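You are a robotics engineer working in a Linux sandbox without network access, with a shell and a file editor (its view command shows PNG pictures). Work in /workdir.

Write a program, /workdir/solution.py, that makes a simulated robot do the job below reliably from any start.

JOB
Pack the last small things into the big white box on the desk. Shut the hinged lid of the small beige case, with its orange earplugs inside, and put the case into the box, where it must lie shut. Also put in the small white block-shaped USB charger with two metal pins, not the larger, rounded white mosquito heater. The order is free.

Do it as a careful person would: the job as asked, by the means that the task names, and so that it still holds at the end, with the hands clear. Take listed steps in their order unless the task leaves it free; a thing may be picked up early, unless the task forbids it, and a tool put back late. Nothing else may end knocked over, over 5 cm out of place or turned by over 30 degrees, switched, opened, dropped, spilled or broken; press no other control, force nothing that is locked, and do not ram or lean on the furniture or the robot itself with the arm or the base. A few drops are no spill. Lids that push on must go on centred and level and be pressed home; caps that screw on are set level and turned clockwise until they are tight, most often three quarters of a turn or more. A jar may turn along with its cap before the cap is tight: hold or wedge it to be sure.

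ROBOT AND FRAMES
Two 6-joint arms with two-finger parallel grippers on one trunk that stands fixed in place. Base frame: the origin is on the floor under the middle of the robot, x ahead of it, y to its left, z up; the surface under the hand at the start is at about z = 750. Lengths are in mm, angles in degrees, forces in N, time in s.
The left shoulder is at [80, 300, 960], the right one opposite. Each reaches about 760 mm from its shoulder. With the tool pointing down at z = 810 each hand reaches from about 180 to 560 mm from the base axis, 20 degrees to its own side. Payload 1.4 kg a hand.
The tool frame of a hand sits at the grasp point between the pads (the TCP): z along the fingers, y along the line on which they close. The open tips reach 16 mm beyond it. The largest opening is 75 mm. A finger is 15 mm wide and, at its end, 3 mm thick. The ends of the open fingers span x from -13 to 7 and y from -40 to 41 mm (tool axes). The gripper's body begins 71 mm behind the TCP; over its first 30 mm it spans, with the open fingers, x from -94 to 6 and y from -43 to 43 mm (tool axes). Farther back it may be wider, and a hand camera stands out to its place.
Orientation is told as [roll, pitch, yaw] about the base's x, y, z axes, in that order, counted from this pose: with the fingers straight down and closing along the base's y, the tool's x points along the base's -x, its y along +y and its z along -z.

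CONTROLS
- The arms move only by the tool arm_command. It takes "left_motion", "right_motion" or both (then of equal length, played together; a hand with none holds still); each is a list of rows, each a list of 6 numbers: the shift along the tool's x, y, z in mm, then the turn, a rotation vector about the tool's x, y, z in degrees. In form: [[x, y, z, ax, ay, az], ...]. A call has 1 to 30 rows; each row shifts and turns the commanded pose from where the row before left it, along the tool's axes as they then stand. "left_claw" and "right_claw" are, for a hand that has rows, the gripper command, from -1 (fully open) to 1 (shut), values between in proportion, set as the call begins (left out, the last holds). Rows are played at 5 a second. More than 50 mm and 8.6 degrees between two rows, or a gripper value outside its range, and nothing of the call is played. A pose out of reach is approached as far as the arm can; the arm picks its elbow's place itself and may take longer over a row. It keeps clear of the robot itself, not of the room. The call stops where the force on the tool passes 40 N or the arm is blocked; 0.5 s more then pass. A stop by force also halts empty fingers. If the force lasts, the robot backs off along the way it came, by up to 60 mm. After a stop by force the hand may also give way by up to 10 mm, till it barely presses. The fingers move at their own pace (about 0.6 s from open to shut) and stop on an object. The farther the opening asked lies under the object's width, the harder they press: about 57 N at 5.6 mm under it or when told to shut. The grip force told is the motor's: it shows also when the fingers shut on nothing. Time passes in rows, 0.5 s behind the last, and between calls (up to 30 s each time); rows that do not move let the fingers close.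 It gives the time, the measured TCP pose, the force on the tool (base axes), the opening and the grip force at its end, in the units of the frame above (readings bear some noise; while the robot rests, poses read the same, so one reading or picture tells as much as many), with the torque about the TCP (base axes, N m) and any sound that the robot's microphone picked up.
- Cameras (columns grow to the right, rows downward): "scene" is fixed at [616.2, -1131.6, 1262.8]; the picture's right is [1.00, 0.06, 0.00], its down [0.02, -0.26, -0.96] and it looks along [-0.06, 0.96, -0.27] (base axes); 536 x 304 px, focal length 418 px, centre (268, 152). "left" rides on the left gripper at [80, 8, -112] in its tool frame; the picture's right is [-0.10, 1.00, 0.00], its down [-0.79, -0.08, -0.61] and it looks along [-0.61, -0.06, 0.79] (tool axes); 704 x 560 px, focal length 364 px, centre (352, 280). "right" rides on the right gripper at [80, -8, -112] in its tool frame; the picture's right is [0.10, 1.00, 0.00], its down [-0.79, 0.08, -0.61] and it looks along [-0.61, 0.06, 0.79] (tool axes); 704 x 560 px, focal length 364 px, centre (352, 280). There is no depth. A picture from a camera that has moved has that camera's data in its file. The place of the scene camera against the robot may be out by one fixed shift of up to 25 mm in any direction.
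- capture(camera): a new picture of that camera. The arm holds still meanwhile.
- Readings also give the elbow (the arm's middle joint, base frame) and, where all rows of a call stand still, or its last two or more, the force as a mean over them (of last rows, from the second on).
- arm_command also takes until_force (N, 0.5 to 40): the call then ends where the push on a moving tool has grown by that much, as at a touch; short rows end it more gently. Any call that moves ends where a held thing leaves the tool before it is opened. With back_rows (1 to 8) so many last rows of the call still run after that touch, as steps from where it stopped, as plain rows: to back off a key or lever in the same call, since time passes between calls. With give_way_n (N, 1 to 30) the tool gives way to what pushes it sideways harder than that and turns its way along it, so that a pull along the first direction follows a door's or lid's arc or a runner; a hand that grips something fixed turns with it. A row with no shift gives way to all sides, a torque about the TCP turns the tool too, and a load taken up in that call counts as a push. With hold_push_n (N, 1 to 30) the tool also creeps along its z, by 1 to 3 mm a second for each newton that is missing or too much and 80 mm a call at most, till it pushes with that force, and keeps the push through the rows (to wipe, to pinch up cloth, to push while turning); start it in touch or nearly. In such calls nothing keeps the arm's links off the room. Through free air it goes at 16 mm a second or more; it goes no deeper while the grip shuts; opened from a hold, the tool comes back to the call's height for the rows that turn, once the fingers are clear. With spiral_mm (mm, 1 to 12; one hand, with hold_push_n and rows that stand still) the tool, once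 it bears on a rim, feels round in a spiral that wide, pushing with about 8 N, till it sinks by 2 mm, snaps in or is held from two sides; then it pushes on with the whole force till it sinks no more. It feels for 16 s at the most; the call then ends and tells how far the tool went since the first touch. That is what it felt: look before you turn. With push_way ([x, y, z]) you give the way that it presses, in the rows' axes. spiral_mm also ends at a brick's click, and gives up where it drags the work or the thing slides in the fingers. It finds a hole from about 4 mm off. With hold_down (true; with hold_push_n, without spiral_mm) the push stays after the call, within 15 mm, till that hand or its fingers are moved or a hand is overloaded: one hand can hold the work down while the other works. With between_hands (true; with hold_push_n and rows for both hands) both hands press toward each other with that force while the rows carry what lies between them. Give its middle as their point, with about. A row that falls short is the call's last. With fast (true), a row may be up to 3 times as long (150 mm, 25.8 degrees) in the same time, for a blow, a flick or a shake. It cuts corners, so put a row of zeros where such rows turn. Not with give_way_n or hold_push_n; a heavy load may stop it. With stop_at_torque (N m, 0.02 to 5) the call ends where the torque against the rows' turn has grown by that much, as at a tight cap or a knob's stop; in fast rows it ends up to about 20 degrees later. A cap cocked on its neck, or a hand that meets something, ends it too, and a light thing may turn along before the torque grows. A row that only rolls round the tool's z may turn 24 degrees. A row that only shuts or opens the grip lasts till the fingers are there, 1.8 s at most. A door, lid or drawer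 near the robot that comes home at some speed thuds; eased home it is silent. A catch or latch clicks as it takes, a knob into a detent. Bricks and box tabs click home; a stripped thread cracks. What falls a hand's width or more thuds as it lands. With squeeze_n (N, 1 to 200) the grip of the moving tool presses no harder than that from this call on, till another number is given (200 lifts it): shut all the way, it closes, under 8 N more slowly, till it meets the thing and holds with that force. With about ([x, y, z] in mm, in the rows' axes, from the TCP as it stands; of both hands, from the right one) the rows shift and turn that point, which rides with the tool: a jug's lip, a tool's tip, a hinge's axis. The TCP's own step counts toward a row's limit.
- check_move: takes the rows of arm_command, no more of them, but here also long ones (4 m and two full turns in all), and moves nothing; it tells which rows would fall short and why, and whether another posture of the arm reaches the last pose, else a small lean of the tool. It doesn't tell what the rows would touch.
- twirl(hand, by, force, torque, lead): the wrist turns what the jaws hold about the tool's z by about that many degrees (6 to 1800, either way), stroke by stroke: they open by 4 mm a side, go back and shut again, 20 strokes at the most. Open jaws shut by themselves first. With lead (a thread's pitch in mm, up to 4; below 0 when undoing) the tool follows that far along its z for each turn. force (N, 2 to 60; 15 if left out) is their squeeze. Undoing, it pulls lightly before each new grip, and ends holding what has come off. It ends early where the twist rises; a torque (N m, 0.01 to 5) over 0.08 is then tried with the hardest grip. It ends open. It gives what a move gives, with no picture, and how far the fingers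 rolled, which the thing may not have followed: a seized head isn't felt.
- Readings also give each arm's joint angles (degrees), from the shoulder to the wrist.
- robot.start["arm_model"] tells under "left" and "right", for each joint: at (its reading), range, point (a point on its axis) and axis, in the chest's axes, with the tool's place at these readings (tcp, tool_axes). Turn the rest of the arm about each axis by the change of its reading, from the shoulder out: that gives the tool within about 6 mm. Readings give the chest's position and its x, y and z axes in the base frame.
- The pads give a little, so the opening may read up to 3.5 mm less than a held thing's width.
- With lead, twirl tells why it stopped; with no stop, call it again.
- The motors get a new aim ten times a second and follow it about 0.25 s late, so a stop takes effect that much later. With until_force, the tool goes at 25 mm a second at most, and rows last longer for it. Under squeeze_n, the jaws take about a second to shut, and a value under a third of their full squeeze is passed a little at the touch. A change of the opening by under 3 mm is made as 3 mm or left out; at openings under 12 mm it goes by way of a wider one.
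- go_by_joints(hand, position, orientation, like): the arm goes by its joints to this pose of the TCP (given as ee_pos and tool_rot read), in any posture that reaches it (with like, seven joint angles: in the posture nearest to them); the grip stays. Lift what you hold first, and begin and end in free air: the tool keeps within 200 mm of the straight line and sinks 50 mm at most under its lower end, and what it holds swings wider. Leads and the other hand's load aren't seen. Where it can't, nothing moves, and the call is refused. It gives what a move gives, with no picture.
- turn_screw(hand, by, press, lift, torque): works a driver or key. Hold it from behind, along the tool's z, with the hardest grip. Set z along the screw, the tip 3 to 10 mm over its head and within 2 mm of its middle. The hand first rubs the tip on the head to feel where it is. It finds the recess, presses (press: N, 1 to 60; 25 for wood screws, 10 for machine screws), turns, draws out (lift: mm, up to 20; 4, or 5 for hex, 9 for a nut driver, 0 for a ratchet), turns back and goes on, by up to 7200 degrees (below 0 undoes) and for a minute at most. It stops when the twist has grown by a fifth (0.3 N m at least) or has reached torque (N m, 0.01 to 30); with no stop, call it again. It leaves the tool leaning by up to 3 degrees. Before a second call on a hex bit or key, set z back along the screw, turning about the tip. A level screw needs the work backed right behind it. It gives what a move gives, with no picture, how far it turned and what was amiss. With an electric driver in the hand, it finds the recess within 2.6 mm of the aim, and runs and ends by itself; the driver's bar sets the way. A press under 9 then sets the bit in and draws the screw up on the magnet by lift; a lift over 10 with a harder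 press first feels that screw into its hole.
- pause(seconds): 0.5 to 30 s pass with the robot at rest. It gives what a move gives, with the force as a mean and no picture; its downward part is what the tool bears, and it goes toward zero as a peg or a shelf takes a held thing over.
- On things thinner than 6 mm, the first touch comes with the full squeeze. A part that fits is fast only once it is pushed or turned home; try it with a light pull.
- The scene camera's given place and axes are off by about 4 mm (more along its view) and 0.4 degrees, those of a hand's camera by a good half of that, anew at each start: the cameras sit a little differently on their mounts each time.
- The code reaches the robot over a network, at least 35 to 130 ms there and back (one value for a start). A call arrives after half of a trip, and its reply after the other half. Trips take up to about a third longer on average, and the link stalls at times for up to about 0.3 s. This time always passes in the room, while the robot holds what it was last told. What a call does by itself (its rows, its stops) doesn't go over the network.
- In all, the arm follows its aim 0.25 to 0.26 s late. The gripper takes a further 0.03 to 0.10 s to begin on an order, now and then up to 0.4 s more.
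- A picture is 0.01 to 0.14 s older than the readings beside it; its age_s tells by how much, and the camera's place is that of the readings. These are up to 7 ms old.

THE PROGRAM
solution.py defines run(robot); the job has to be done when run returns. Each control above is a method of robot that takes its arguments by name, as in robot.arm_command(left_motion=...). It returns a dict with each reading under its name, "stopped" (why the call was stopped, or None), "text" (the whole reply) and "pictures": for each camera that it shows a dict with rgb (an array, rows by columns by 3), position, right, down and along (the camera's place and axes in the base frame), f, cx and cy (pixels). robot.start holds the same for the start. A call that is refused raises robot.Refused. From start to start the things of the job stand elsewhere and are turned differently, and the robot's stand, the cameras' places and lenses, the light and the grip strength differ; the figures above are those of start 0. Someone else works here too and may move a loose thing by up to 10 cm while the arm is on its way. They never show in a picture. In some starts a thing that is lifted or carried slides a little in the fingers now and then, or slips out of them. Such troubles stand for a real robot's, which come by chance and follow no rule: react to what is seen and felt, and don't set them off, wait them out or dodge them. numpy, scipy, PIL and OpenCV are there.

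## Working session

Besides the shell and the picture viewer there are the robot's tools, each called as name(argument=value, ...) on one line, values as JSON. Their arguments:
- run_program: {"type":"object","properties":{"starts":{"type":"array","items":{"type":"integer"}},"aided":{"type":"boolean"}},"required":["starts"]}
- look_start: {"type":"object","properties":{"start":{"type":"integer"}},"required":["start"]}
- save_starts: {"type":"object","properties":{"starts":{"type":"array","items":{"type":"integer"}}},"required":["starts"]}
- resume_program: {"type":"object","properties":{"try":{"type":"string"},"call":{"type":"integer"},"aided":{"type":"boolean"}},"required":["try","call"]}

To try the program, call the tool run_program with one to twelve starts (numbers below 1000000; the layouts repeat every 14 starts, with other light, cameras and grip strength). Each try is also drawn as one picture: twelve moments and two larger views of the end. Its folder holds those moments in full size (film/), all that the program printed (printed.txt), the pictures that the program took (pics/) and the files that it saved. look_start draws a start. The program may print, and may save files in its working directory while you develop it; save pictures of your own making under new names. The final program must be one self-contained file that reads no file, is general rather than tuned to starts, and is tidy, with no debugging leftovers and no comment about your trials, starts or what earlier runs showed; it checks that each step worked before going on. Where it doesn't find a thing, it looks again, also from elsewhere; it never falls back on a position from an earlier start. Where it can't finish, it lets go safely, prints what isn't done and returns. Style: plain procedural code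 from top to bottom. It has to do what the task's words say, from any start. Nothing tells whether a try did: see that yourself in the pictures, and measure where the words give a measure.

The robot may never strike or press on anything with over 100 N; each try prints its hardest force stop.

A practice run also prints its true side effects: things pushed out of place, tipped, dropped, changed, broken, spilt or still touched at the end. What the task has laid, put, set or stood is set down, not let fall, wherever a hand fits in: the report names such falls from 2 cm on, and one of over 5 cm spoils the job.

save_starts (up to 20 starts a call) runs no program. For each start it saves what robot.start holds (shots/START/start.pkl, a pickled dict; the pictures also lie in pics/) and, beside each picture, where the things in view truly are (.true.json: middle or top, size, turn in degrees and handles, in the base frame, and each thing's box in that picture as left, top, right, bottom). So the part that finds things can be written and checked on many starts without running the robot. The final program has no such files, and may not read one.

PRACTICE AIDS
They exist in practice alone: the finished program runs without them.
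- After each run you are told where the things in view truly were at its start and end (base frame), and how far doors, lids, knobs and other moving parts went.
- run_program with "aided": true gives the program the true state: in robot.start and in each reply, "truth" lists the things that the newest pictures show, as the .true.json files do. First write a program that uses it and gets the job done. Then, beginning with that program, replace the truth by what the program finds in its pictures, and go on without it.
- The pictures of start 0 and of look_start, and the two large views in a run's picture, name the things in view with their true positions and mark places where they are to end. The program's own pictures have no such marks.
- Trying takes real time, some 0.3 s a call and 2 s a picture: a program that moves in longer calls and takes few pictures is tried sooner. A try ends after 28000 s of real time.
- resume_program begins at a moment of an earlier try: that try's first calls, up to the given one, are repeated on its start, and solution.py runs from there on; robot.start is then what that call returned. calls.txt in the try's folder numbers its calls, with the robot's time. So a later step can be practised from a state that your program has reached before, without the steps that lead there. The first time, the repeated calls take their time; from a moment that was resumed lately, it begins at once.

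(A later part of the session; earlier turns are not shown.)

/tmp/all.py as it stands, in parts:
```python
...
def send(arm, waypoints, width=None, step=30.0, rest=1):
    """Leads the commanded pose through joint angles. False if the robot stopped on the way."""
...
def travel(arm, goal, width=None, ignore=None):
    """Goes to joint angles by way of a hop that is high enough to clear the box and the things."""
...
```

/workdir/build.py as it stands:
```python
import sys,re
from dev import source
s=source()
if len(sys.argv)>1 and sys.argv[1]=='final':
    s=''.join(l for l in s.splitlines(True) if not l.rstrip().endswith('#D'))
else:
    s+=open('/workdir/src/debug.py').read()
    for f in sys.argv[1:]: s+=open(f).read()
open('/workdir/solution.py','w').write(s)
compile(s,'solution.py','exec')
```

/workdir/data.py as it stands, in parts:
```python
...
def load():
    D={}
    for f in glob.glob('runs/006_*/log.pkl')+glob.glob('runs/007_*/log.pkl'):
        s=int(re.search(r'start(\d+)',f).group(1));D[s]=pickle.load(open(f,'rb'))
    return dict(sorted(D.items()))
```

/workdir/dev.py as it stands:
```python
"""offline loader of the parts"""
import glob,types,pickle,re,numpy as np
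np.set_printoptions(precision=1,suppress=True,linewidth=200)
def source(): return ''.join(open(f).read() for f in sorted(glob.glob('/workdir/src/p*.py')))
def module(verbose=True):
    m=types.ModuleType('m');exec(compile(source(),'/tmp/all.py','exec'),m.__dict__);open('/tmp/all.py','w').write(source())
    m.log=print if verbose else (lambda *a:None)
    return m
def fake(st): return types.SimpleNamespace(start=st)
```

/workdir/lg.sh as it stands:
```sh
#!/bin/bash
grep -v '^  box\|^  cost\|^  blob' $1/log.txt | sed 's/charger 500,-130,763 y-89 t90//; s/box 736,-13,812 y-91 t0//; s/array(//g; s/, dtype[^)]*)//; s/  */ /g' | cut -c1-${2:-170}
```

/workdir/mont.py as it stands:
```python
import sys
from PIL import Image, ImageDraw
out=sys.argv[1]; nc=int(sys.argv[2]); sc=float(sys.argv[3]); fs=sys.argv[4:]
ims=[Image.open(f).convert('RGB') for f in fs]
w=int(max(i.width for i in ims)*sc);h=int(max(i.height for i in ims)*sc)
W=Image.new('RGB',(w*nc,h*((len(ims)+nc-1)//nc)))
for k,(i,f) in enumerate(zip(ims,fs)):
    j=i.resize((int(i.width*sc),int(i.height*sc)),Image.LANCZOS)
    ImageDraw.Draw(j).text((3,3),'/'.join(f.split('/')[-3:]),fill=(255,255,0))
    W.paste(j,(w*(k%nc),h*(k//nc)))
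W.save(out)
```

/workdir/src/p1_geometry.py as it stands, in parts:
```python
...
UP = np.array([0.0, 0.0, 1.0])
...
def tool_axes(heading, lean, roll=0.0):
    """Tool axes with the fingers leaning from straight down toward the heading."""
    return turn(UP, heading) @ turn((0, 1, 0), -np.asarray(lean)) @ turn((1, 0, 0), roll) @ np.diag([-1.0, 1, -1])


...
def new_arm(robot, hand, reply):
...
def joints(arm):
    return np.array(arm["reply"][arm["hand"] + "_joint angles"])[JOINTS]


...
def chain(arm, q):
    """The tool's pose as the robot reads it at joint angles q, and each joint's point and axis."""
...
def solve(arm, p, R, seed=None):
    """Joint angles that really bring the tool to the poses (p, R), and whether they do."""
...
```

```bash
cd /workdir; ./lg.sh runs/010_start1 150 | sed -n 95,260p; ls runs/010_start1 runs/010_start1/pics runs/010_start1/film
```

```text
 >63 t103 [422.3 59.4 765. ] F [-2. -3. 0.] w 53.4 31.7 lid -0 case 434,62,757 y-107 t0 
 >64 t105 [421.8 57.5 813.3] F [ 1. -1. -2.] w 53.4 30.7 lid 0 case 432,60,805 y-107 t1 
 travel hop 0 24.0 54.0 [565. -93. 962.]
 >65 t109 [566.5 -93. 959.3] F [-1. -1. -1.] w 53.4 31.1 lid 0 case 579,-88,950 y-91 t7 
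 @66 LOOK True {}
 travel hop 0 8.0 38.0 [655. -98. 931.]
 >67 t111 [656.1 -96.9 928.1] F [-8. -2. -2.] w 53.4 30.8 lid 0 case 669,-89,920 y-90 t9 
 @68 LOOK True {}
 travel hop 0 7.0 37.0 [687. -99. 913.]
 >69 t114 [687.5 -97.8 908.8] F [-6. -2. -1.] w 53.4 30.7 lid 0 case 697,-91,901 y-90 t10 
 settle [ 0.2 1.6 -4. ] 4.0 [-0.2 -0.4 0.1 0.2 -0.2 -0.1] [-1. 1. -1. 1. -1. -1.] [0. 0. 0. 0. 0. 0.]
 >70 t115 [687.6 -99.6 919. ] F [-2. -1. -0.] w 53.4 30.9 lid 0 case 695,-93,909 y-90 t10 
 settle [ 0.3 -0.3 6.2] 6.2 [ 0.1 0.4 0.3 -0.3 0.3 0.1] [-1. -1. -1. 1. -1. -1.] [-0.2 0.2 0.1 0.2 -0.2 -0.1]
 >71 t116 [ 685.5 -100. 902. ] F [-5. -1. -0.] w 53.4 31.0 lid 0 case 695,-94,893 y-90 t8 
 settle [ -1.8 -0.6 -10.8] 10.8 [ 0. -0.8 -0.3 -0.2 0.1 0.3] [-1. 1. 1. -1. 1. -1.] [-0.1 -0. -0.1 0.3 -0.3 -0. ]
 >72 t117 [689.2 -99.9 927.7] F [-4. -2. 0.] w 53.4 30.7 lid 0 case 698,-94,918 y-90 t11 
 settle [ 1.9 -0.6 14.9] 14.9 [ 0.1 0.9 0.7 -0.1 0. 0.1] [-1. -1. -1. -1. 1. 1.] [-0.1 -0.1 0.1 0.1 -0.2 -0.2]
 >73 t119 [ 683.3 -100.8 884.6] F [9. 3. 1.] w 53.4 30.8 lid 0 case 693,-95,874 y-91 t7 
 settle [ -4. -1.5 -28.1] 28.1 [ 0. -2. -0.9 0.2 0. -0.1] [-1. 1. 1. -1. 1. 1.] [ 0. 0.2 0.3 -0.1 -0.2 -0.1]
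 travel hop 10 3.0 32.0 [424. 59. 816.]
 REBASE [ 0. -1.1 -2.1 0.9 -0.2 -0.2]
 >74 t124 [425.8 59.9 828.6] F [0. 1. 1.] w 53.4 30.7 lid 0 case 434,65,822 y-106 t2 
 settle [ 2.2 1.1 12.2] 12.2 [-0.2 1.6 -0.6 0.7 -1. 0.5] [1. 1. 1. 1. 1. 1.] [0. 0. 0. 0. 0. 0.]
 >75 t125 [423.8 55.3 815.4] F [-3. -4. 1.] w 53.4 30.6 lid 0 case 432,60,809 y-107 t1 
 settle [ 0.2 -3.4 -1. ] 3.4 [ 0.1 0. -0.4 -0. -0.4 0.4] [-1. 1. -1. 1. -1. 1.] [-0.1 1.6 -0.1 0.7 -0.7 0.5]
 >76 t126 [424.3 57.6 814.8] F [-5. -7. 0.] w 53.4 31.2 lid 0 case 432,62,809 y-107 t0 
 settle [ 0.7 -1.2 -1.5] 1.5 [ 0.1 -0.2 0.1 -0.1 -0.1 -0. ] [-1. 1. -1. 1. -1. 1.] [ 0. 1.6 -0.5 0.7 -1.1 0.9]
 >77 t129 [425.9 58.4 764.5] F [-1. -2. 1.] w 53.4 30.8 lid 0 case 434,63,759 y-107 t0 
 >78 t130 [425.9 58.4 764.5] F [-2. -2. 0.] w 73.4 0.0 lid -0 case 434,63,757 y-107 t0 
 >79 t132 [427.8 60.3 824.3] F [ 0. -0. -2.] w 73.4 0.1 lid -0 case 434,63,757 y-107 t0 
 travel hop 0 44.0 74.0 [ 380. -100. 980.]
 REBASE [ 0.1 1.6 -0.5 1.4 -0.9 0.9]
 >80 t135 [ 376.1 -100. 981. ] F [-3. -2. -3.] w 0.0 21.8 lid -0 case 434,63,757 y-107 t0 
 @81 LOOK True {'case': ('case', [431.5, 57.5, 342.1, -0.9, 0. ]), 0.94), 'charger': ('char', [ 495.3, -143.1, 90.3, 0. , 0. ]), 0.9)}
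 travel hop 0 50.0 80.0 [428. 52. 866.]
 >82 t139 [426.3 51.4 866.4] F [-5. -4. -0.] w 0.0 22.1 lid -0 case 434,63,757 y-107 t0 
 @83 LOOK True {'case': ('case', [429.4, 60.4, 162.2, -0.5, -0. ]), 0.9)}
 grip plan 180 41 0.0 19.0
 travel hop 0 4.0 34.0 [424. 62. 819.]
 >84 t144 [422.4 62.3 821.4] F [ 3. 5. -0.] w 74.5 0.1 lid -0 case 434,63,757 y-107 t0 
 @85 LOOK True {'case': ('case', [429.7, 57.8, 162. , 2.4, -1.7]), 0.62)}
 grip plan 180 41 0.0 17.0
 travel hop 0 19.0 49.0 [424. 60. 799.]
 >86 t146 [423.4 58.9 803.7] F [-1. -1. 2.] w 74.5 0.1 lid -0 case 434,63,757 y-107 t0 
 settle [-0.5 -0.8 4.4] 4.4 [-0. 0.8 -0.5 -0.1 -0.1 -0.3] [-1. 1. 1. -1. 1. 1.] [0. 0. 0. 0. 0. 0.]
 >87 t147 [422. 57.5 793.1] F [-4. -4. 1.] w 74.5 0.1 lid -0 case 434,63,757 y-107 t0 
 settle [-1.9 -2.2 -6.1] 6.1 [-0.1 -0.5 -0.4 0.2 -0.2 -0.2] [-1. 1. -1. -1. 1. -1.] [-0. 0.8 0. -0.1 -0.1 0.1]
 >88 t148 [425.2 60.2 800.5] F [-2. -3. -1.] w 74.5 0.1 lid -0 case 434,63,757 y-107 t0 
 settle [1.3 0.5 1.2] 1.3 [ 0. -0.2 0.6 -0.4 -0.2 0.1] [-1. -1. -1. 1. -1. -1.] [-0.1 0.9 -0.4 -0.3 0.1 -0. ]
 >89 t150 [423.8 57.7 763.7] F [-1. -0. 2.] w 74.5 0.2 lid -0 case 434,63,757 y-107 t0 
 settle [-0.1 -2. -3.5] 3.5 [ 0.1 -0.4 -0.2 0.2 -0.2 0. ] [-1. 1. 1. -1. -1. -1.] [-0.1 0.9 -0.4 -0.3 0.1 -0. ]
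 >90 t152 [423.3 59. 764.9] F [ 0. 1. -1.] w 74.5 0.1 lid -0 case 434,63,757 y-107 t0 
 settle [-0.6 -0.7 -2.4] 2.4 [-0. -0.3 -0.1 0.1 -0.1 0. ] [-1. -1. -1. 1. -1. -1.] [-0. 1.2 -0. -0.4 -0.2 -0. ]
 >91 t154 [423. 58. 764.8] F [-2. -3. -0.] w 53.1 31.7 lid 0 case 433,62,758 y-107 t0 
 >92 t155 [422.6 57.4 763.9] F [-4. -6. 0.] w 53.1 31.2 lid 0 case 433,61,758 y-107 t0 
 >93 t157 [421. 56.3 806.2] F [ 0. 1. -3.] w 53.1 31.9 lid 0 case 431,59,799 y-107 t1 
 travel hop 0 18.0 48.0 [ 564. -100. 963.]
 >94 t161 [ 562.9 -100.3 964.4] F [ 2. 2. -1.] w 53.1 30.8 lid 0 case 577,-94,957 y-91 t4 
 @95 LOOK True {}
 travel hop 0 12.0 42.0 [ 654. -103. 933.]
 >96 t163 [ 651.4 -102.4 934.2] F [-7. -2. -0.] w 53.1 31.3 lid 0 case 666,-95,928 y-90 t9 
 @97 LOOK True {}
 travel hop 0 12.0 42.0 [688. -99. 913.]
 >98 t166 [686.2 -99.2 910.6] F [-7. -2. -1.] w 53.1 31.6 lid 0 case 699,-93,902 y-90 t10 
 settle [-1.8 -0. -2.3] 2.3 [-0.1 -0. -0.1 -0.4 -0.1 0.2] [-1. 1. -1. 1. -1. 1.] [0. 0. 0. 0. 0. 0.]
 entry [[688.0, -99.2, 912.9], [688.0, -99.2, 896.9], [689.5, -99.2, 876.9], [689.5, -99.2, 856.9], [689.5, -99.2, 836.9], [689.5, -99.2, 820.9], [686
 >99 t168 [688.4 -98.8 880.2] F [-8. -2. -0.] w 53.1 31.4 lid 0 case 702,-93,872 y-90 t9 
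 settle [-1.1 0.4 3.3] 3.3 [-0.1 0.4 -0.2 -0.3 -0.1 0.1] [-1. 1. -1. -1. -1. 1.] [0. 0. 0. 0. 0. 0.]
 >100 t169 [689.2 -99.4 877.5] F [-4. -1. 1.] w 53.1 31.7 lid 0 case 702,-93,869 y-90 t9 
 settle [-0.4 -0.2 0.6] 0.6 [-0. 0.2 -0.2 0. -0.1 0.1] [-1. 1. -1. -1. -1. 1.] [-0.1 0.4 -0.2 -0.3 -0.1 0.1]
 >101 t171 [ 686.5 -100.3 830.2] F [6. 2. 1.] w 53.1 31.6 lid 0 case 699,-94,821 y-91 t7 
 settle [-3. -1.1 -6.7] 6.7 [-0.1 -0.1 -0.8 0. -0.3 0. ] [-1. 1. 1. -1. -1. 1.] [-0.1 0.4 -0.2 -0.3 -0.1 0.1]
 >102 t172 [ 686.8 -101.3 824.2] F [-3. -1. -1.] w 53.1 31.6 lid 0 case 699,-95,815 y-91 t7 
 settle [ -2.7 -2.1 -12.7] 12.7 [ 0.2 -0.8 -0.5 0.2 0.5 -0. ] [-1. 1. -1. -1. -1. 1.] [-0.2 0.3 -0.4 -0.2 -0.4 0.1]
 >103 t173 [688.4 -99.5 840.4] F [-3. -1. -1.] w 53.1 31.8 lid 0 case 702,-95,832 y-91 t8 
 settle [-1.2 -0.3 3.5] 3.5 [ 0. 0.7 -0.6 -0. 0.1 -0.1] [ 1. -1. -1. 1. 1. 1.] [-0.1 0.1 -0.9 -0.4 -0.3 0.1]
 >104 t175 [692.9 -98.5 849.3] F [-6. -2. -0.] w 53.1 31.7 lid 0 case 706,-94,841 y-91 t9 
 settle [ 3.4 0.8 12.4] 12.4 [ 0. 0.9 0.3 0.3 -0.1 -0.1] [ 1. 1. -1. 1. 1. 1.] [-0.1 0.2 -1.5 -0.5 -0.2 -0. ]
 >105 t176 [ 687.2 -100.5 825.6] F [ 7. 3. -0.] w 53.1 31.7 lid 0 case 700,-96,816 y-91 t7 
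 settle [ -2.4 -1.3 -11.3] 11.3 [ 0. -0.8 -0.5 0.2 -0.1 -0.1] [1. 1. 1. 1. 1. 1.] [-0. 1. -1.8 -0.2 -0.3 -0.2]
 >106 t178 [686.5 -98.2 802.8] F [3. 1. 0.] w 53.1 31.3 lid 0 case 699,-94,794 y-91 t7 
 settle [-0.1 0.9 -6.2] 6.2 [-0. -0.6 -0.1 0.6 0.1 -0. ] [ 1. 1. 1. -1. -1. 1.] [-0. 1. -1.8 -0.2 -0.3 -0.2]
 >107 t179 [686.5 -99.1 809.9] F [ 3. 1. -1.] w 53.1 31.9 lid 0 case 698,-94,800 y-91 t7 
 settle [-0. -0. 0.9] 0.9 [ 0.1 0.1 0. -0.1 0.2 0.1] [ 1. -1. 1. 1. -1. 1.] [-0.1 1. -1.9 0. -0.2 -0.2]
 >108 t180 [683.9 -98.4 796.5] F [2. 1. 2.] w 53.1 31.9 lid 0 case 696,-95,787 y-91 t7 
 >109 t181 [682.9 -99.3 791.6] F [-8. -3. 2.] w 53.1 31.5 lid -0 case 694,-94,783 y-91 t7 
 down 8 [682.9 -99.3 791.6] 3.7
 >110 t184 [684.6 -97.5 798.5] F [-5. -1. 1.] w 63.2 0.1 lid -0 case 698,-86,773 y-93 t20 box 736,-15,812 y-91 t0 
 >111 t188 [ 689.9 -100.4 913.1] F [ 4. 1. -2.] w 63.2 0.1 lid -0 case 698,-86,773 y-93 t20 box 736,-15,812 y-91 t0 
 travel hop 3 3.0 25.0 [657. -75. 926.]
 >112 t194 [656.3 -76.1 927.6] F [-3. -1. 0.] w 0.7 0.0 lid -0 case 698,-86,773 y-93 t20 box 736,-15,812 y-91 t0 
 @113 LOOK True {}
 travel hop 3 5.0 35.0 [ 489. -143. 866.]
 >114 t199 [ 487.2 -144. 868.4] F [0. 2. 1.] w 0.7 0.0 lid -0 case 698,-86,773 y-93 t20 box 736,-15,812 y-91 t0 
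 @115 LOOK True {'charger': ('char', [ 493.8, -141.4, 90.5, -0. , -0.2]), 0.93)}
 grip plan 0 41 0.0 24.0
 travel hop 0 6.0 36.0 [ 494. -148. 824.]
 >116 t203 [ 490.2 -148.3 824.3] F [-2. 0. 0.] w 53.6 0.0 lid -0 case 698,-86,773 y-93 t20 box 736,-15,812 y-91 t0 
 @117 LOOK True {'charger': ('char', [ 493.9, -140.6, 90.7, 0. , -0.4]), 1.0)}
 grip plan 0 41 0.0 24.0
 travel hop 0 26.0 56.0 [ 494. -147. 806.]
 >118 t206 [ 491.9 -148.9 808.2] F [-2. 0. 1.] w 53.6 0.1 lid -0 case 698,-86,773 y-93 t20 box 736,-15,812 y-91 t0 
 settle [-2.1 -2.2 2.1] 2.2 [ 0.1 0.6 -0.4 -0.5 -0.5 -0.2] [-1. 1. 1. -1. 1. -1.] [0. 0. 0. 0. 0. 0.]
 >119 t207 [ 493.1 -148.8 776. ] F [ 1. -0. 1.] w 53.6 0.1 lid -0 case 698,-86,773 y-93 t20 box 736,-15,812 y-91 t0 
 settle [-0.9 -2.1 1.9] 2.1 [ 0.1 0.4 -0. -0.5 -0.5 -0.2] [-1. 1. 1. -1. 1. -1.] [0. 0. 0. 0. 0. 0.]
 >120 t210 [ 490.6 -150.1 772.1] F [-3. -0. 0.] w 27.6 30.0 lid -0 case 698,-86,773 y-93 t20 box 736,-15,812 y-91 t0 charger 498,-131,763 y13 t90 
 >121 t211 [ 490.6 -150.1 772.1] F [-2. -0. -0.] w 27.6 30.3 lid -0 case 698,-86,773 y-93 t20 box 736,-15,812 y-91 t0 charger 498,-131,763 y13 t90 
 >122 t213 [ 492.8 -149.6 825.4] F [ 0. -0. -2.] w 27.6 30.0 lid -0 case 698,-86,773 y-93 t20 box 736,-15,812 y-91 t0 charger 500,-130,816 y-174 t90 
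 travel hop 6 5.0 35.0 [579. -44. 973.]
 >123 t219 [577.4 -43.5 973.6] F [-4. -3. -1.] w 27.6 29.9 lid -0 case 698,-86,773 y-93 t20 box 736,-15,812 y-91 t0 charger 604,-38,968 y-148 t100 
 @124 LOOK True {}
 travel hop 0 15.0 45.0 [670. -47. 943.]
 >125 t221 [668.4 -47. 944. ] F [-2. -0. 1.] w 27.6 29.6 lid -0 case 698,-86,773 y-93 t20 box 736,-15,812 y-91 t0 charger 693,-39,939 y-158 t106 
 @126 LOOK True {}
 travel hop 0 17.0 47.0 [699. -48. 923.]
 >127 t224 [697. -48.9 921.7] F [-8. -3. -1.] w 27.6 29.9 lid -0 case 698,-86,773 y-93 t20 box 736,-15,812 y-91 t0 charger 721,-41,917 y-159 t106 
 settle [-2.3 -0.9 -1. ] 2.3 [-0.1 0.3 -0.4 -0.5 -0.2 -0. ] [-1. 1. -1. 1. -1. -1.] [0. 0. 0. 0. 0. 0.]
 entry [[699.2, -48.0, 922.7], [700.7, -48.0, 906.7], [700.7, -48.0, 886.7], [700.7, -48.0, 866.7], [700.7, -48.0, 846.7], [700.7, -48.0, 830.7], [697
 >128 t226 [698.1 -49.3 882. ] F [-8. -4. -1.] w 27.6 30.1 lid -0 case 698,-86,773 y-93 t20 box 736,-15,812 y-91 t0 charger 722,-42,877 y-156 t104 
 settle [-2.6 -1.3 -4.8] 4.8 [-0. -0. -0.4 -0.6 -0. 0. ] [-1. 1. 1. -1. -1. 1.] [0. 0. 0. 0. 0. 0.]
 >129 t227 [700.1 -48.1 883.7] F [-4. -2. -1.] w 27.6 29.9 lid -0 case 698,-86,773 y-93 t20 box 736,-15,812 y-91 t0 charger 723,-41,878 y-155 t104 
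 settle [-0.6 -0.1 -3. ] 3.0 [-0. -0.2 -0. -0.1 0.1 0. ] [-1. 1. -1. -1. -1. 1.] [-0. -0. 0.1 -0.6 -0. 0. ]
 >130 t228 [700.2 -47.9 884.3] F [13. 6. -2.] w 27.6 29.8 lid -0 case 698,-86,773 y-93 t20 box 736,-15,812 y-91 t0 charger 723,-41,877 y-155 t104 
 settle [-0.6 0.1 -2.4] 2.4 [-0. -0.1 -0.2 0. 0.1 -0.2] [-1. -1. -1. -1. -1. 1.] [-0. 0.4 0.1 -0.6 0.1 0.1]
 >131 t230 [700.5 -48.8 844.8] F [9. 5. 0.] w 27.6 29.8 lid -0 case 698,-86,773 y-93 t20 box 736,-15,812 y-91 t0 charger 724,-42,840 y-153 t103 
 settle [-0.3 -0.8 -1.9] 1.9 [ 0. 0. -0.4 0.3 -0.1 0.1] [-1. 1. -1. -1. -1. 1.] [-0. 0.4 0.1 -0.6 0.1 0.1]
 >132 t232 [693.7 -50.4 807.7] F [4. 2. 1.] w 27.6 29.9 lid -0 case 698,-86,773 y-93 t20 box 736,-15,812 y-91 t0 charger 717,-44,801 y-147 t100 
 settle [ -4.1 -2.5 -11. ] 11.0 [ 0.1 -0.3 -1.2 0.2 -0. -0.1] [-1. 1. 1. -1. -1. 1.] [-0. 0.4 0.1 -0.6 0.1 0.1]
 >133 t233 [701.9 -45.4 835.1] F [-7. -2. -0.] w 27.6 29.8 lid -0 case 698,-86,773 y-93 t20 box 736,-15,812 y-91 t0 charger 725,-41,830 y-149 t102 
 settle [ 4.2 2.5 16.4] 16.4 [-0. 0.9 0.8 0.1 0. -0. ] [-1. -1. -1. 1. -1. 1.] [ 0.1 0.8 -0.6 -0.8 0. -0. ]
 >134 t235 [692.5 -50.5 798.8] F [-3. -1. 1.] w 27.6 30.4 lid -0 case 698,-89,774 y-94 t23 box 736,-15,812 y-91 t0 charger 716,-44,793 y-146 t99 
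 settle [ -5.2 -2.6 -19.9] 19.9 [ 0.1 -1.3 -0.8 0.2 0.1 -0.1] [-1. 1. 1. 1. -1. 1.] [ 0. 1. -0.3 -0.6 0.1 -0. ]
 >135 t236 [697.6 -47. 821.9] F [12. 6. -3.] w 27.6 30.2 lid -0 case 698,-89,774 y-94 t23 box 736,-15,812 y-91 t0 charger 721,-42,815 y-147 t101 
 settle [-0.2 0.9 3.2] 3.2 [-0. 0.4 -0.2 -0. 0.1 -0. ] [-1. -1. -1. 1. -1. 1.] [ 0.1 0.4 -0.6 -0.4 0.2 -0.2]
 >136 t238 [693.4 -47.2 807.2] F [3. 1. 0.] w 27.6 29.8 lid -0 case 698,-89,774 y-94 t23 box 736,-15,812 y-91 t0 charger 717,-43,801 y-145 t100 
 >137 t239 [692.5 -49.3 796.5] F [-1. 0. 1.] w 27.6 30.1 lid -0 case 698,-88,774 y-94 t23 box 736,-15,812 y-91 t0 charger 715,-43,790 y-144 t99 
 down 8 [692.5 -49.3 796.5] 1.8
 >138 t240 [694.5 -48. 802.3] F [-6. -3. 1.] w 37.5 0.0 lid -0 case 698,-89,774 y-94 t23 box 736,-15,812 y-91 t0 charger 712,-43,779 y-158 t100 
 >139 t245 [701. -47.6 926.7] F [ 5. 3. -0.] w 37.5 0.1 lid -0 case 698,-89,774 y-94 t23 box 736,-15,812 y-91 t0 charger 712,-43,779 y-158 t100 
 travel hop 0 8.0 38.0 [661. -33. 926.]
 >140 t250 [659. -34.9 926.5] F [7. 3. 0.] w 0.0 38.8 lid -0 case 698,-89,774 y-94 t23 box 736,-15,812 y-91 t0 charger 712,-43,779 y-158 t100 
 @141 LOOK True {}
 travel hop 6 3.0 21.0 [ 388. -302. 883.]
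 >142 t256 [ 384.3 -302.9 885.6] F [-0. 1. 2.] w 75.0 0.1 lid -0 case 698,-89,774 y-94 t23 box 736,-15,812 y-91 t0 charger 712,-43,779 y-158 t100 
runs/010_start1:
calls.txt
dump.pkl
film
film.png
log.txt
pics
printed.txt
solution.py

runs/010_start1/film:
00_0s.png
01_20s.png
02_39s.png
03_51s.png
04_68s.png
05_95s.png
06_115s.png
07_139s.png
08_166s.png
09_188s.png
10_221s.png
11_256s.png

runs/010_start1/pics:
000_left.json
000_left.png
000_right.json
000_right.png
000_scene.json
000_scene.png
002_right.json
002_right.png
005_right.json
005_right.png
007_right.json
007_right.png
010_right.json
010_right.png
012_right.json
012_right.png
015_right.json
015_right.png
017_right.json
017_right.png
020_right.json
020_right.png
041_right.json
041_right.png
043_right.json
043_right.png
060_right.json
060_right.png
063_right.json
063_right.png
065_right.json
065_right.png
068_right.json
068_right.png
070_right.json
070_right.png
073_right.json
073_right.png
082_right.json
082_right.png
084_right.json
084_right.png
100_right.json
100_right.png
103_right.json
103_right.png
105_right.json
105_right.png
117_right.json
117_right.png
119_right.json
119_right.png
138_right.json
138_right.png
141_right.json
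141_right.png
143_right.json
143_right.png
151_right.json
151_right.png
154_right.json
154_right.png
171_right.json
171_right.png
```

View /workdir/runs/010_start1/film.png

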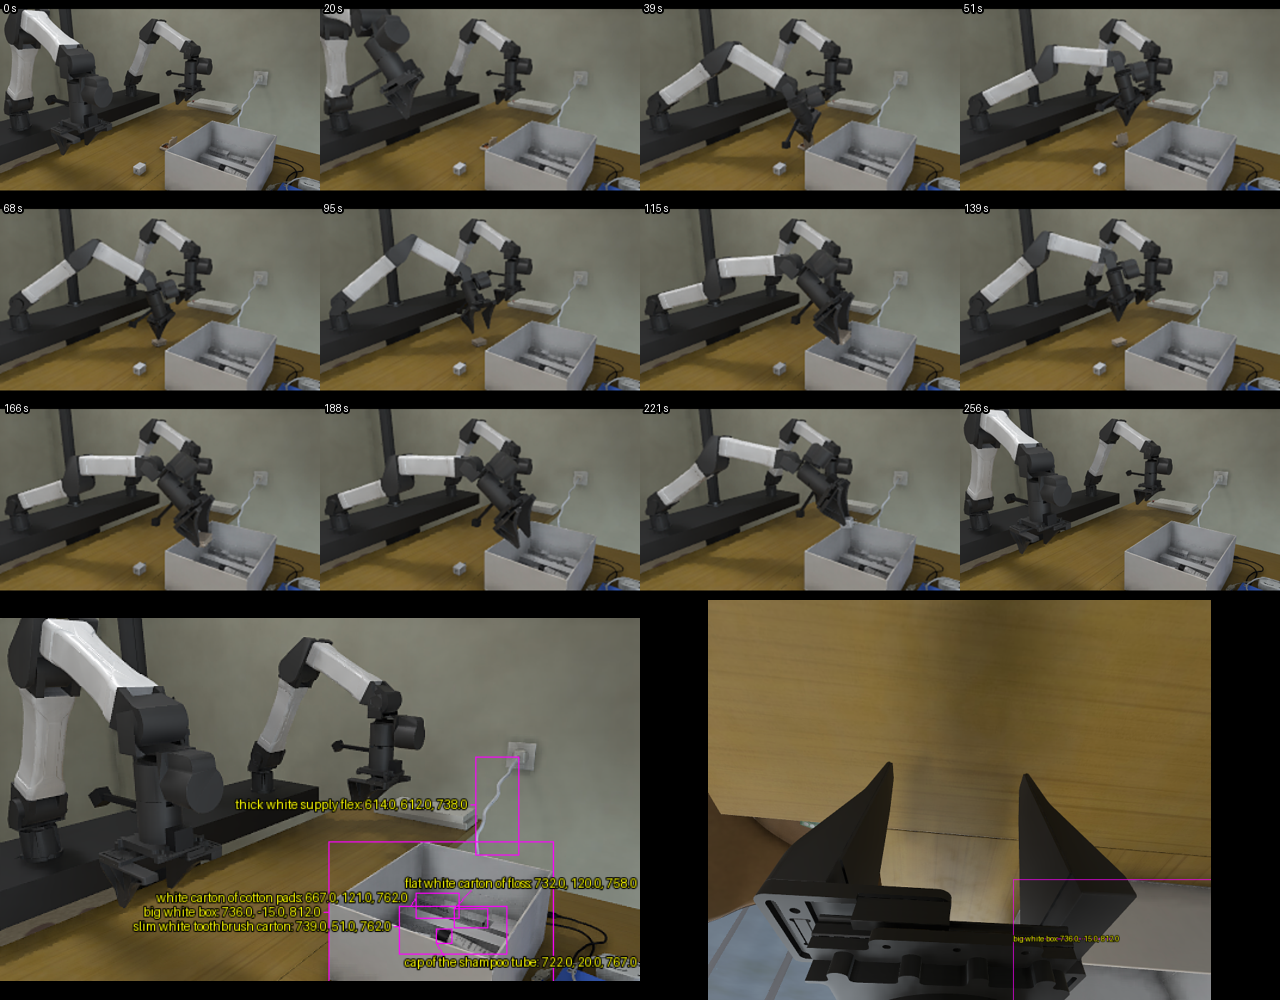

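```bash
cd /workdir; python3 mont.py m.png 2 1 runs/010_start1/pics/{138,171,154,103}_right.png; cat runs/010_start1/printed.txt | head -30; cat shots/1/pics/*scene*.true.json 2>/dev/null | head -c 3000; ls shots/1 shots/1/pics
```

```text
Not done: []
{"time_s": 0.0, "things": [{"name": "earplug case lid", "centre": [508.0, 50.0, 785.0], "moves": "turns", "axis": [0.0, 1.0, 0.0], "pivot": [501.0, 50.0, 765.0], "now": 100.0, "shut_open": [0.0, 115.0], "box": [281, 213, 297, 234]}, {"name": "beige earplug case", "centre": [480.0, 50.0, 757.0], "size": [52.0, 40.0, 15.0], "yaw": -90.0, "tilt": 0, "foot_top_z": [750.0, 765.0], "box": [267, 224, 282, 239]}, {"name": "big white box", "centre": [736.0, -13.0, 812.0], "size": [303.0, 228.0, 125.0], "yaw": -91.0, "tilt": 0, "foot_top_z": [750.0, 875.0], "box": [276, 187, 464, 304]}, {"name": "white usb charger", "centre": [500.0, -130.0, 763.0], "size": [26.0, 28.0, 52.0], "yaw": -89.0, "tilt": 90, "foot_top_z": [750.0, 776.0], "box": [223, 257, 246, 279]}, {"name": "orange earplug", "centre": [474.0, 50.0, 759.0], "size": [8.0, 8.0, 24.0], "yaw": 0.0, "tilt": 90, "foot_top_z": [755.0, 763.0]}, {"name": "orange earplug", "centre": [486.0, 50.0, 759.0], "size": [8.0, 8.0, 24.0], "yaw": -179.0, "tilt": 90, "foot_top_z": [755.0, 763.0]}, {"name": "white carton of cotton pads", "centre": [668.0, 122.0, 762.0], "size": [26.0, 75.0, 19.0], "yaw": -91.0, "tilt": 0, "foot_top_z": [753.0, 772.0], "box": [348, 230, 385, 251]}, {"name": "flat white carton of floss", "centre": [733.0, 121.0, 758.0], "size": [26.0, 53.0, 10.0], "yaw": -91.0, "tilt": 0, "foot_top_z": [753.0, 763.0], "box": [380, 243, 408, 259]}, {"name": "thick white supply flex", "centre": [614.0, 612.0, 738.0], "corners": [[660.0, 362.0, 642.0], [615.0, 851.0, 930.0], [615.0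, 851.0, 930.0], [660.0, 362.0, 642.0]], "top_z": 930.0, "box": [398, 116, 434, 198]}, {"name": "slim white toothbrush carton", "centre": [739.0, 53.0, 762.0], "size": [30.0, 216.0, 19.0], "yaw": -91.0, "tilt": 0, "foot_top_z": [753.0, 772.0], "box": [335, 241, 424, 281]}, {"name": "cap of the shampoo tube", "centre": [722.0, 21.0, 767.0], "size": [23.0, 23.0, 17.0], "yaw": -92.0, "tilt": 83, "foot_top_z": [754.0, 779.0], "box": [366, 259, 379, 272]}]}shots/1:
pics
start.pkl

shots/1/pics:
000_left.json
000_left.png
000_left.true.json
000_right.json
000_right.png
000_right.true.json
000_scene.json
000_scene.png
000_scene.true.json
```

View /workdir/m.png

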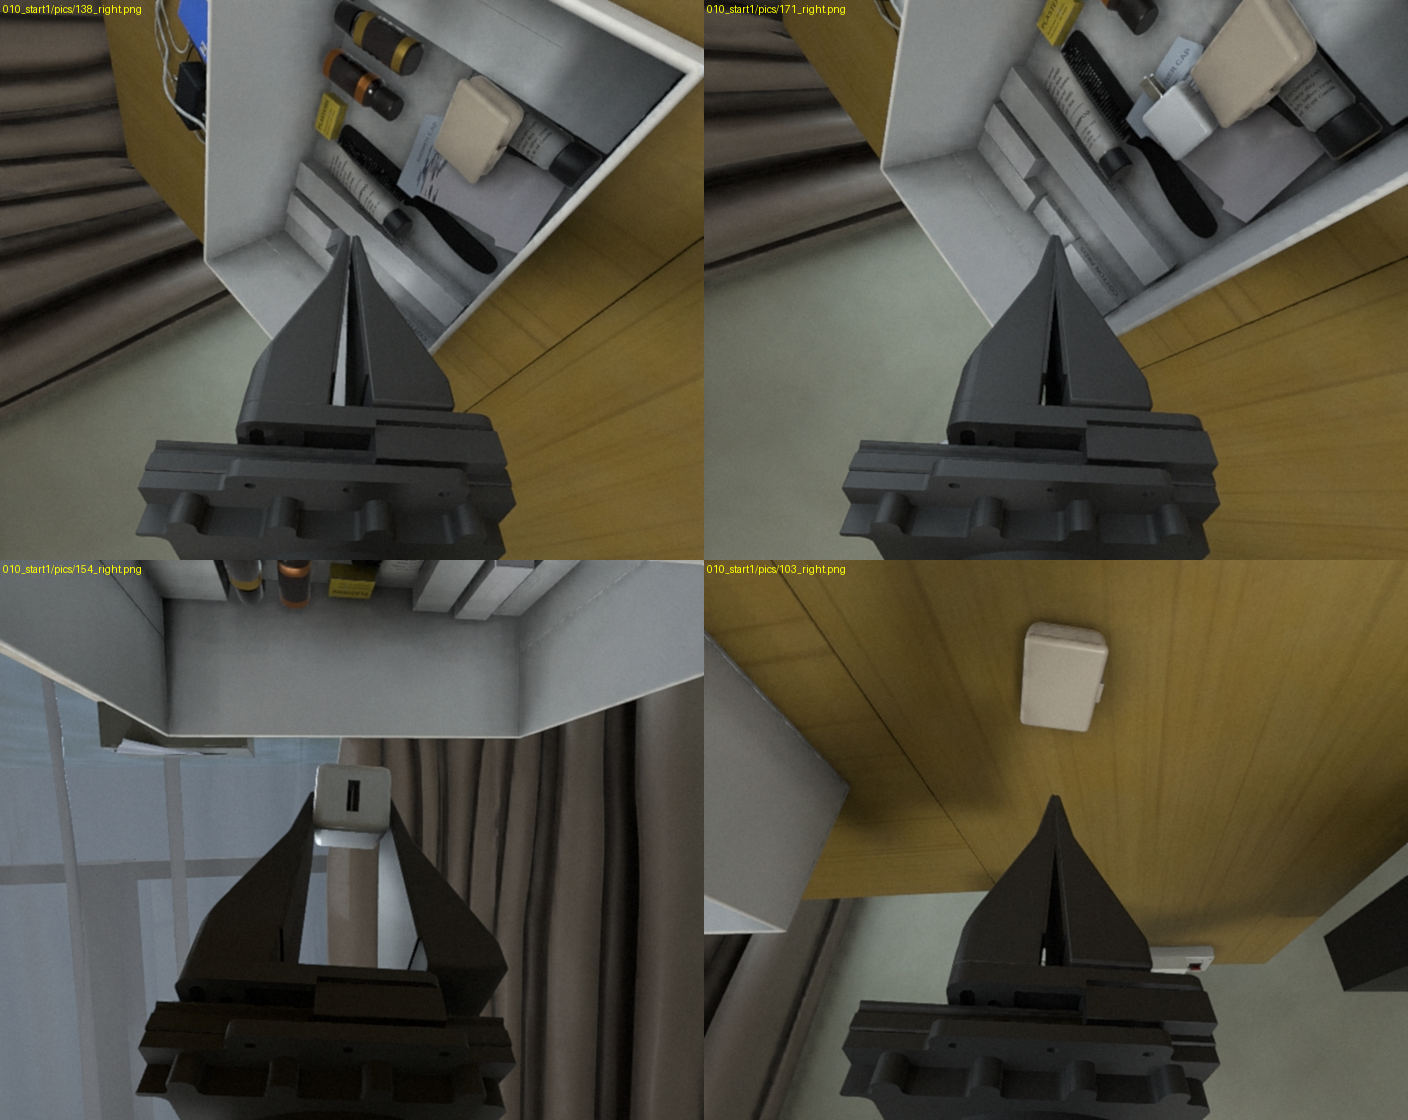

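```bash
cd /workdir; cat > t21.py <<'E'
import pickle,sys,json,glob
st,D=pickle.load(open('runs/010_start1/dump.pkl','rb'))
seen={}
for d in D:
    if d[0]=='move':
        for t in d[3].get('truth',[]):
            seen.setdefault(t['name'],t)
for f in glob.glob('shots/1/pics/*.true.json'):
    for t in json.load(open(f))['things']: seen.setdefault(t['name'],t)
for n,t in seen.items(): print(n,t['centre'],t.get('size'),t.get('yaw'),t.get('tilt'),t.get('foot_top_z'))
E
python3 t21.py; grep -l heater runs/*/pics/*.json runs/*/*.txt shots/*/pics/*.json start0/pics/* 2>/dev/null | head; cat runs/010_start1/calls.txt | head -20
```

```text
earplug case lid [508.0, 50.0, 785.0] None None None None
beige earplug case [480.0, 50.0, 757.0] [52.0, 40.0, 15.0] -90.0 0 [750.0, 765.0]
big white box [736.0, -13.0, 812.0] [303.0, 228.0, 125.0] -91.0 0 [750.0, 875.0]
white usb charger [500.0, -130.0, 763.0] [26.0, 28.0, 52.0] -89.0 90 [750.0, 776.0]
orange earplug [474.0, 50.0, 759.0] [8.0, 8.0, 24.0] 0.0 90 [755.0, 763.0]
white carton of cotton pads [668.0, 122.0, 762.0] [26.0, 75.0, 19.0] -91.0 0 [753.0, 772.0]
cap of the shampoo tube [722.0, 21.0, 767.0] [23.0, 23.0, 17.0] -92.0 83 [754.0, 779.0]
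flat white carton of floss [733.0, 121.0, 758.0] [26.0, 53.0, 10.0] -91.0 0 [753.0, 763.0]
thick white supply flex [614.0, 612.0, 738.0] None None None None
slim white toothbrush carton [739.0, 53.0, 762.0] [30.0, 216.0, 19.0] -91.0 0 [753.0, 772.0]
white tube of shampoo [779.0, 19.0, 760.0] [32.0, 22.0, 113.0] -92.0 83 [742.0, 778.0]
broad white shoe cloth carton [735.0, -136.0, 762.0] [48.0, 216.0, 19.0] -91.0 0 [753.0, 772.0]
brown bottle of toner [801.0, -96.0, 765.0] [24.0, 24.0, 66.0] 89.0 90 [753.0, 777.0]
brown bottle of hair oil [808.0, -61.0, 765.0] [24.0, 24.0, 66.0] -92.0 90 [753.0, 777.0]
white carton of cotton buds [813.0, 85.0, 765.0] [28.0, 66.0, 25.0] -91.0 0 [753.0, 778.0]
cap of the toner bottle [833.0, -96.0, 765.0] [20.0, 20.0, 18.0] 89.0 90 [755.0, 775.0]
small yellow pack of plasters [834.0, -18.0, 759.0] [34.0, 22.0, 12.0] -93.0 0 [753.0, 765.0]
black comb [726.0, -2.0, 755.0] [24.0, 188.0, 4.0] -95.0 0 [753.0, 757.0]
cap of the hair oil bottle [776.0, -60.0, 765.0] [20.0, 20.0, 18.0] -92.0 90 [755.0, 775.0]
white tube of body lotion [690.0, -95.0, 760.0] [32.0, 22.0, 105.0] -91.0 83 [742.0, 778.0]
pale pouch with a shower cap [686.0, -49.0, 759.0] None None None None
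white carton of thread [806.0, 119.0, 762.0] [26.0, 86.0, 19.0] -91.0 0 [753.0, 772.0]
flat usb plug of the cream cable [872.0, 23.0, 754.0] [16.0, 8.0, 39.0] 164.0 90 [750.0, 758.0]
charging jack of pack one [848.0, 221.0, 756.0] [11.0, 11.0, 35.0] -78.0 90 [750.0, 761.0]
output lead of pack one [905.0, 139.0, 753.0] None None None None
red switch of the socket block [280.0, 655.0, 778.0] None None None None
output plug of pack one [829.0, 178.0, 755.0] [9.0, 9.0, 40.0] 110.0 90 [750.0, 759.0]
blue battery pack one [923.0, -13.0, 761.0] [103.0, 66.0, 23.0] -97.0 0 [750.0, 773.0]
cap of the body lotion tube [637.0, -96.0, 767.0] [23.0, 23.0, 17.0] -90.0 83 [754.0, 779.0]
1 2.4 s arm_command
2 2.5 s capture
3 5.9 s arm_command
4 6.0 s capture
5 8.9 s arm_command
6 9.0 s capture
7 12.4 s arm_command
8 12.6 s capture
9 16.7 s arm_command
10 16.8 s capture
11 20.2 s arm_command
12 20.3 s capture
13 23.8 s arm_command
14 23.9 s capture
15 27.5 s arm_command
16 27.6 s capture
17 31.0 s arm_command
18 32.6 s arm_command
19 33.8 s arm_command
20 35.5 s arm_command
```

```bash
cd /workdir; cat > t22.py <<'E'
import pickle,sys,json,glob
seen={}
for f in glob.glob('runs/*/*.pkl'):
    s=open(f,'rb').read()
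    print(f, b'heater' in s, b'mosquito' in s)
E
python3 t22.py; python3 mont.py m.png 3 0.75 runs/010_start1/pics/{002,005,007,010,012,015}_right.png
```

```text
runs/007_start9/log.pkl False False
runs/008_start1/dump.pkl False False
runs/007_start2/log.pkl False False
runs/007_start13/log.pkl False False
runs/006_start3/log.pkl False False
runs/002_start1/log.pkl False False
runs/007_start4/log.pkl False False
runs/007_start0/log.pkl False False
runs/007_start11/log.pkl False False
runs/007_start5/log.pkl False False
runs/007_start7/log.pkl False False
runs/010_start1/dump.pkl False False
```

View /workdir/m.png

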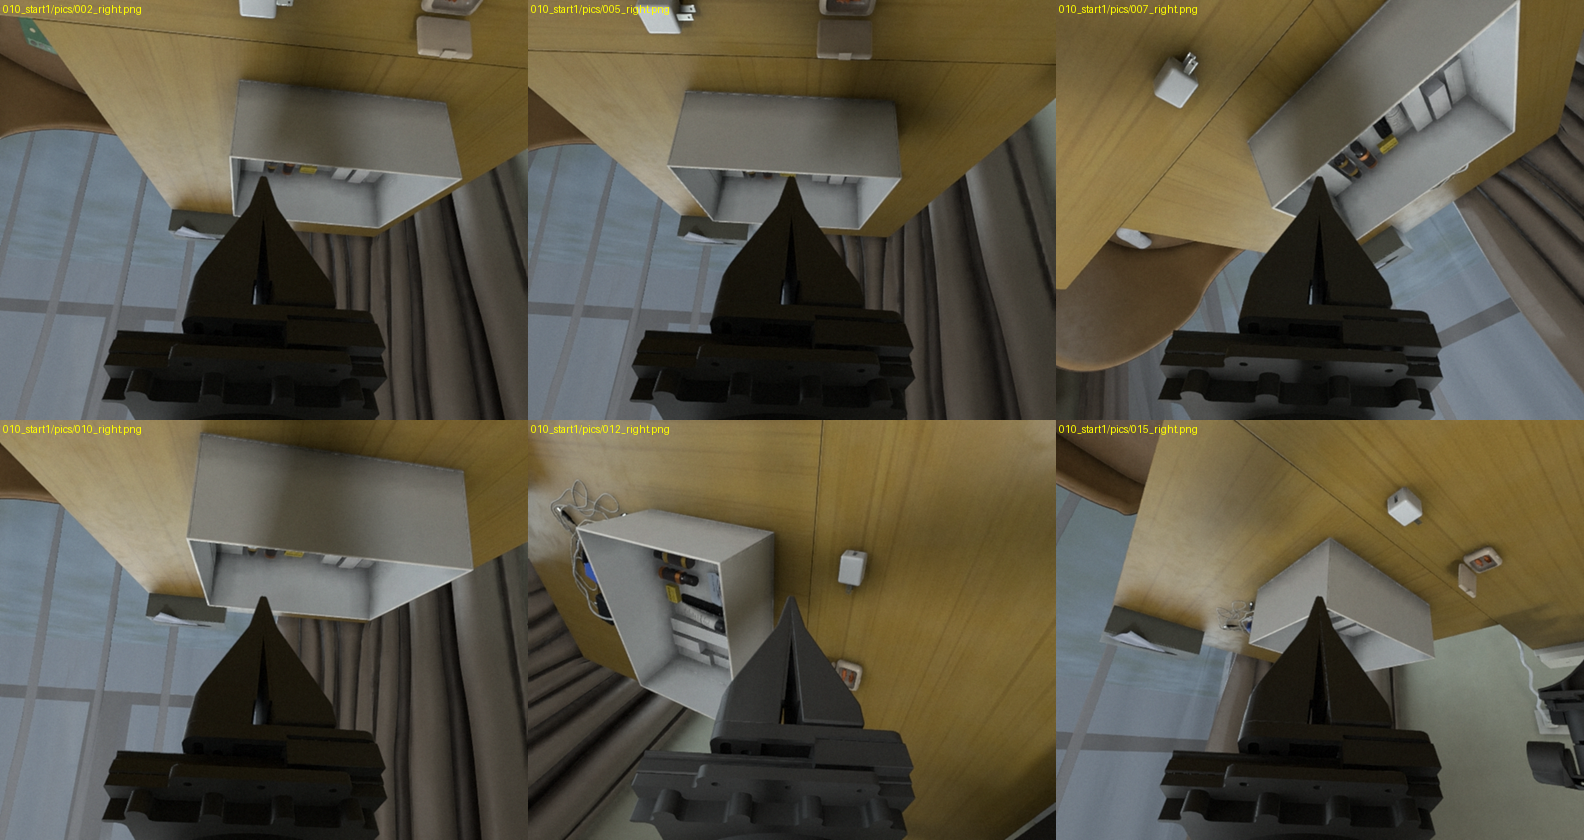

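```bash
cd /workdir; cat > x2.py <<'E'

def main(robot):
    arm = new_arm(robot, "right", robot.start)
    arm["boxes"] = [np.array([736., -13, -1])]
    REC = []
    def rec(tag):
        REC.append((tag, arm["aim"].copy(), joints(arm), np.array(arm["reply"]["right_ee_pos"]), np.array(arm["reply"]["right_wrist_force"])))
    for name, p, R in (("A", np.array([660., -99, 1000]), tool_axes(0, 52)), ("B", np.array([480., 40, 950]), tool_axes(90, 20)), ("C", np.array([480., -140, 950]), tool_axes(90, 41))):
        q, ok = solve(arm, p, R)
        print(name, ok, travel(arm, q, 0)); rec(name + " arrive")
        def move(dz, n, tag, rest=1):
            p0, R0 = chain(arm, arm["aim"])[:2]
            qs = solve(arm, p0 + np.linspace(0, dz, n + 1)[1:, None] * UP, R0, arm["aim"])[0]
            send(arm, qs, step=49, rest=rest); rec("%s %s dz%g n%d" % (name, tag, dz, n))
        for k in range(9): move(-3, 1, "small")
        for k in range(9): move(3, 1, "small")
        for n in (1, 2, 4, 8, 16):
            for dz in (-25, -25, 25, 25): move(dz, n, "ramp")
        move(-25, 2, "ramp", 0)
        for k in range(2): move(0, 1, "rest", 0)
    pickle.dump(REC, open("rec.pkl", "wb"))
E
python3 build.py x2.py
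```

```text
(no output)
```

run_program(starts=[1,3], aided=true)

```text
start 1: the program ran to its end; ended at 201 s after 126 calls; force stops 0; side effects: none; picture: runs/011_start1/film.png
truly, at the start (base frame, mm): earplug case lid middle [508.0, 50.0, 785.0], turned to 100.0 degrees (shut 0.0, open 115.0); beige earplug case middle [480.0, 50.0, 757.0], turned -90.0 degrees; big white box middle [736.0, -13.0, 812.0], turned -91.0 degrees; white usb charger middle [500.0, -130.0, 763.0], turned -89.0 degrees; orange earplug middle [474.0, 50.0, 759.0], turned 0.0 degrees; orange earplug middle [486.0, 50.0, 759.0], turned -179.0 degrees; white carton of cotton pads middle [668.0, 122.0, 762.0], turned -91.0 degrees; flat white carton of floss middle [733.0, 121.0, 758.0], turned -91.0 degrees; thick white supply flex middle [614.0, 612.0, 738.0]; slim white toothbrush carton middle [739.0, 53.0, 762.0], turned -91.0 degrees; cap of the shampoo tube middle [722.0, 21.0, 767.0], turned -92.0 degrees
truly, at the end (base frame, mm): earplug case lid middle [508.0, 50.0, 785.0], turned to 100.0 degrees (shut 0.0, open 115.0); beige earplug case middle [480.0, 50.0, 757.0], turned -90.0 degrees; big white box middle [736.0, -13.0, 812.0], turned -91.0 degrees; white usb charger middle [500.0, -130.0, 763.0], turned -89.0 degrees; orange earplug middle [486.0, 50.0, 759.0], turned -179.0 degrees; orange earplug middle [474.0, 50.0, 759.0], turned 0.0 degrees; cap of the shampoo tube middle [722.0, 21.0, 767.0], turned -92.0 degrees; white carton of cotton pads middle [668.0, 122.0, 762.0], turned -91.0 degrees; slim white toothbrush carton middle [739.0, 53.0, 762.0], turned -91.0 degrees; white tube of shampoo middle [779.0, 19.0, 760.0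], turned -92.0 degrees; flat white carton of floss middle [733.0, 121.0, 758.0], turned -91.0 degrees; thick white supply flex middle [614.0, 612.0, 738.0]; white carton of cotton buds middle [813.0, 85.0, 765.0], turned -91.0 degrees
truly, parts that move: earplug case lid turns from 0 (shut) to 115 (open) degrees: 100 at the start, 100 to 100 on the way, 100 at the end
A True True
B False True
C True True

start 3: the program ran to its end; ended at 191 s after 126 calls; force stops 0; side effects: none; picture: runs/011_start3/film.png
truly, at the start (base frame, mm): earplug case lid middle [508.0, 50.0, 785.0], turned to 100.0 degrees (shut 0.0, open 115.0); beige earplug case middle [480.0, 50.0, 757.0], turned -90.0 degrees; big white box middle [736.0, -13.0, 812.0], turned -91.0 degrees; white usb charger middle [500.0, -130.0, 763.0], turned -89.0 degrees; orange earplug middle [474.0, 50.0, 759.0], turned 0.0 degrees; orange earplug middle [486.0, 50.0, 759.0], turned -179.0 degrees; white carton of cotton pads middle [668.0, 122.0, 762.0], turned -91.0 degrees; flat white carton of floss middle [733.0, 121.0, 758.0], turned -91.0 degrees; thick white supply flex middle [614.0, 612.0, 738.0]; slim white toothbrush carton middle [739.0, 53.0, 762.0], turned -91.0 degrees; cap of the shampoo tube middle [722.0, 21.0, 767.0], turned -92.0 degrees
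truly, at the end (base frame, mm): earplug case lid middle [508.0, 50.0, 785.0], turned to 100.0 degrees (shut 0.0, open 115.0); beige earplug case middle [480.0, 50.0, 757.0], turned -90.0 degrees; big white box middle [736.0, -13.0, 812.0], turned -91.0 degrees; white usb charger middle [500.0, -130.0, 763.0], turned -89.0 degrees; orange earplug middle [486.0, 50.0, 759.0], turned -179.0 degrees; orange earplug middle [474.0, 50.0, 759.0], turned 0.0 degrees; cap of the shampoo tube middle [722.0, 21.0, 767.0], turned -92.0 degrees; white carton of cotton pads middle [668.0, 122.0, 762.0], turned -91.0 degrees; slim white toothbrush carton middle [739.0, 53.0, 762.0], turned -91.0 degrees; white tube of shampoo middle [779.0, 19.0, 760.0], turned -92.0 degrees; flat white carton of floss middle [733.0, 121.0, 758.0], turned -91.0 degrees; thick white supply flex middle [614.0, 612.0, 738.0]; small phone plug of the cream cable middle [865.0, -128.0, 753.0], turned 153.0 degrees; white carton of cotton buds middle [813.0, 85.0, 765.0], turned -91.0 degrees
truly, parts that move: earplug case lid turns from 0 (shut) to 115 (open) degrees: 100 at the start, 100 to 100 on the way, 100 at the end
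A True True
B False True
C True True
```

```bash
cd /workdir; cat > t23.py <<'E'
import pickle,sys,numpy as np
import matplotlib; matplotlib.use('Agg')
import matplotlib.pyplot as plt
fig,ax=plt.subplots(6,2,figsize=(16,13))
for c,run in enumerate(sys.argv[1:]):
    R=pickle.load(open(run+'/rec.pkl','rb'))
    aim=np.array([r[1] for r in R]);q=np.array([r[2] for r in R])
    for k,j in enumerate((1,2,3)):
        ax[2*k,c].plot(aim[:,j]-q[:,j],'.-');ax[2*k,c].set_title('aim-q joint %d'%j);ax[2*k,c].grid()
        ax[2*k+1,c].plot(np.clip(np.diff(aim[:,j],prepend=aim[0,j]),-4,4),'.-');ax[2*k+1,c].plot(np.clip(np.diff(q[:,j],prepend=q[0,j]),-4,4),'.-');ax[2*k+1,c].grid()
plt.tight_layout();plt.savefig('m.png',dpi=90)
E
python3 t23.py runs/011_start1 runs/011_start3
```

```text
Traceback (most recent call last):
  File "/workdir/t23.py", line 2, in <module>
    import matplotlib; matplotlib.use('Agg')
    ^^^^^^^^^^^^^^^^^
ModuleNotFoundError: No module named 'matplotlib'
```

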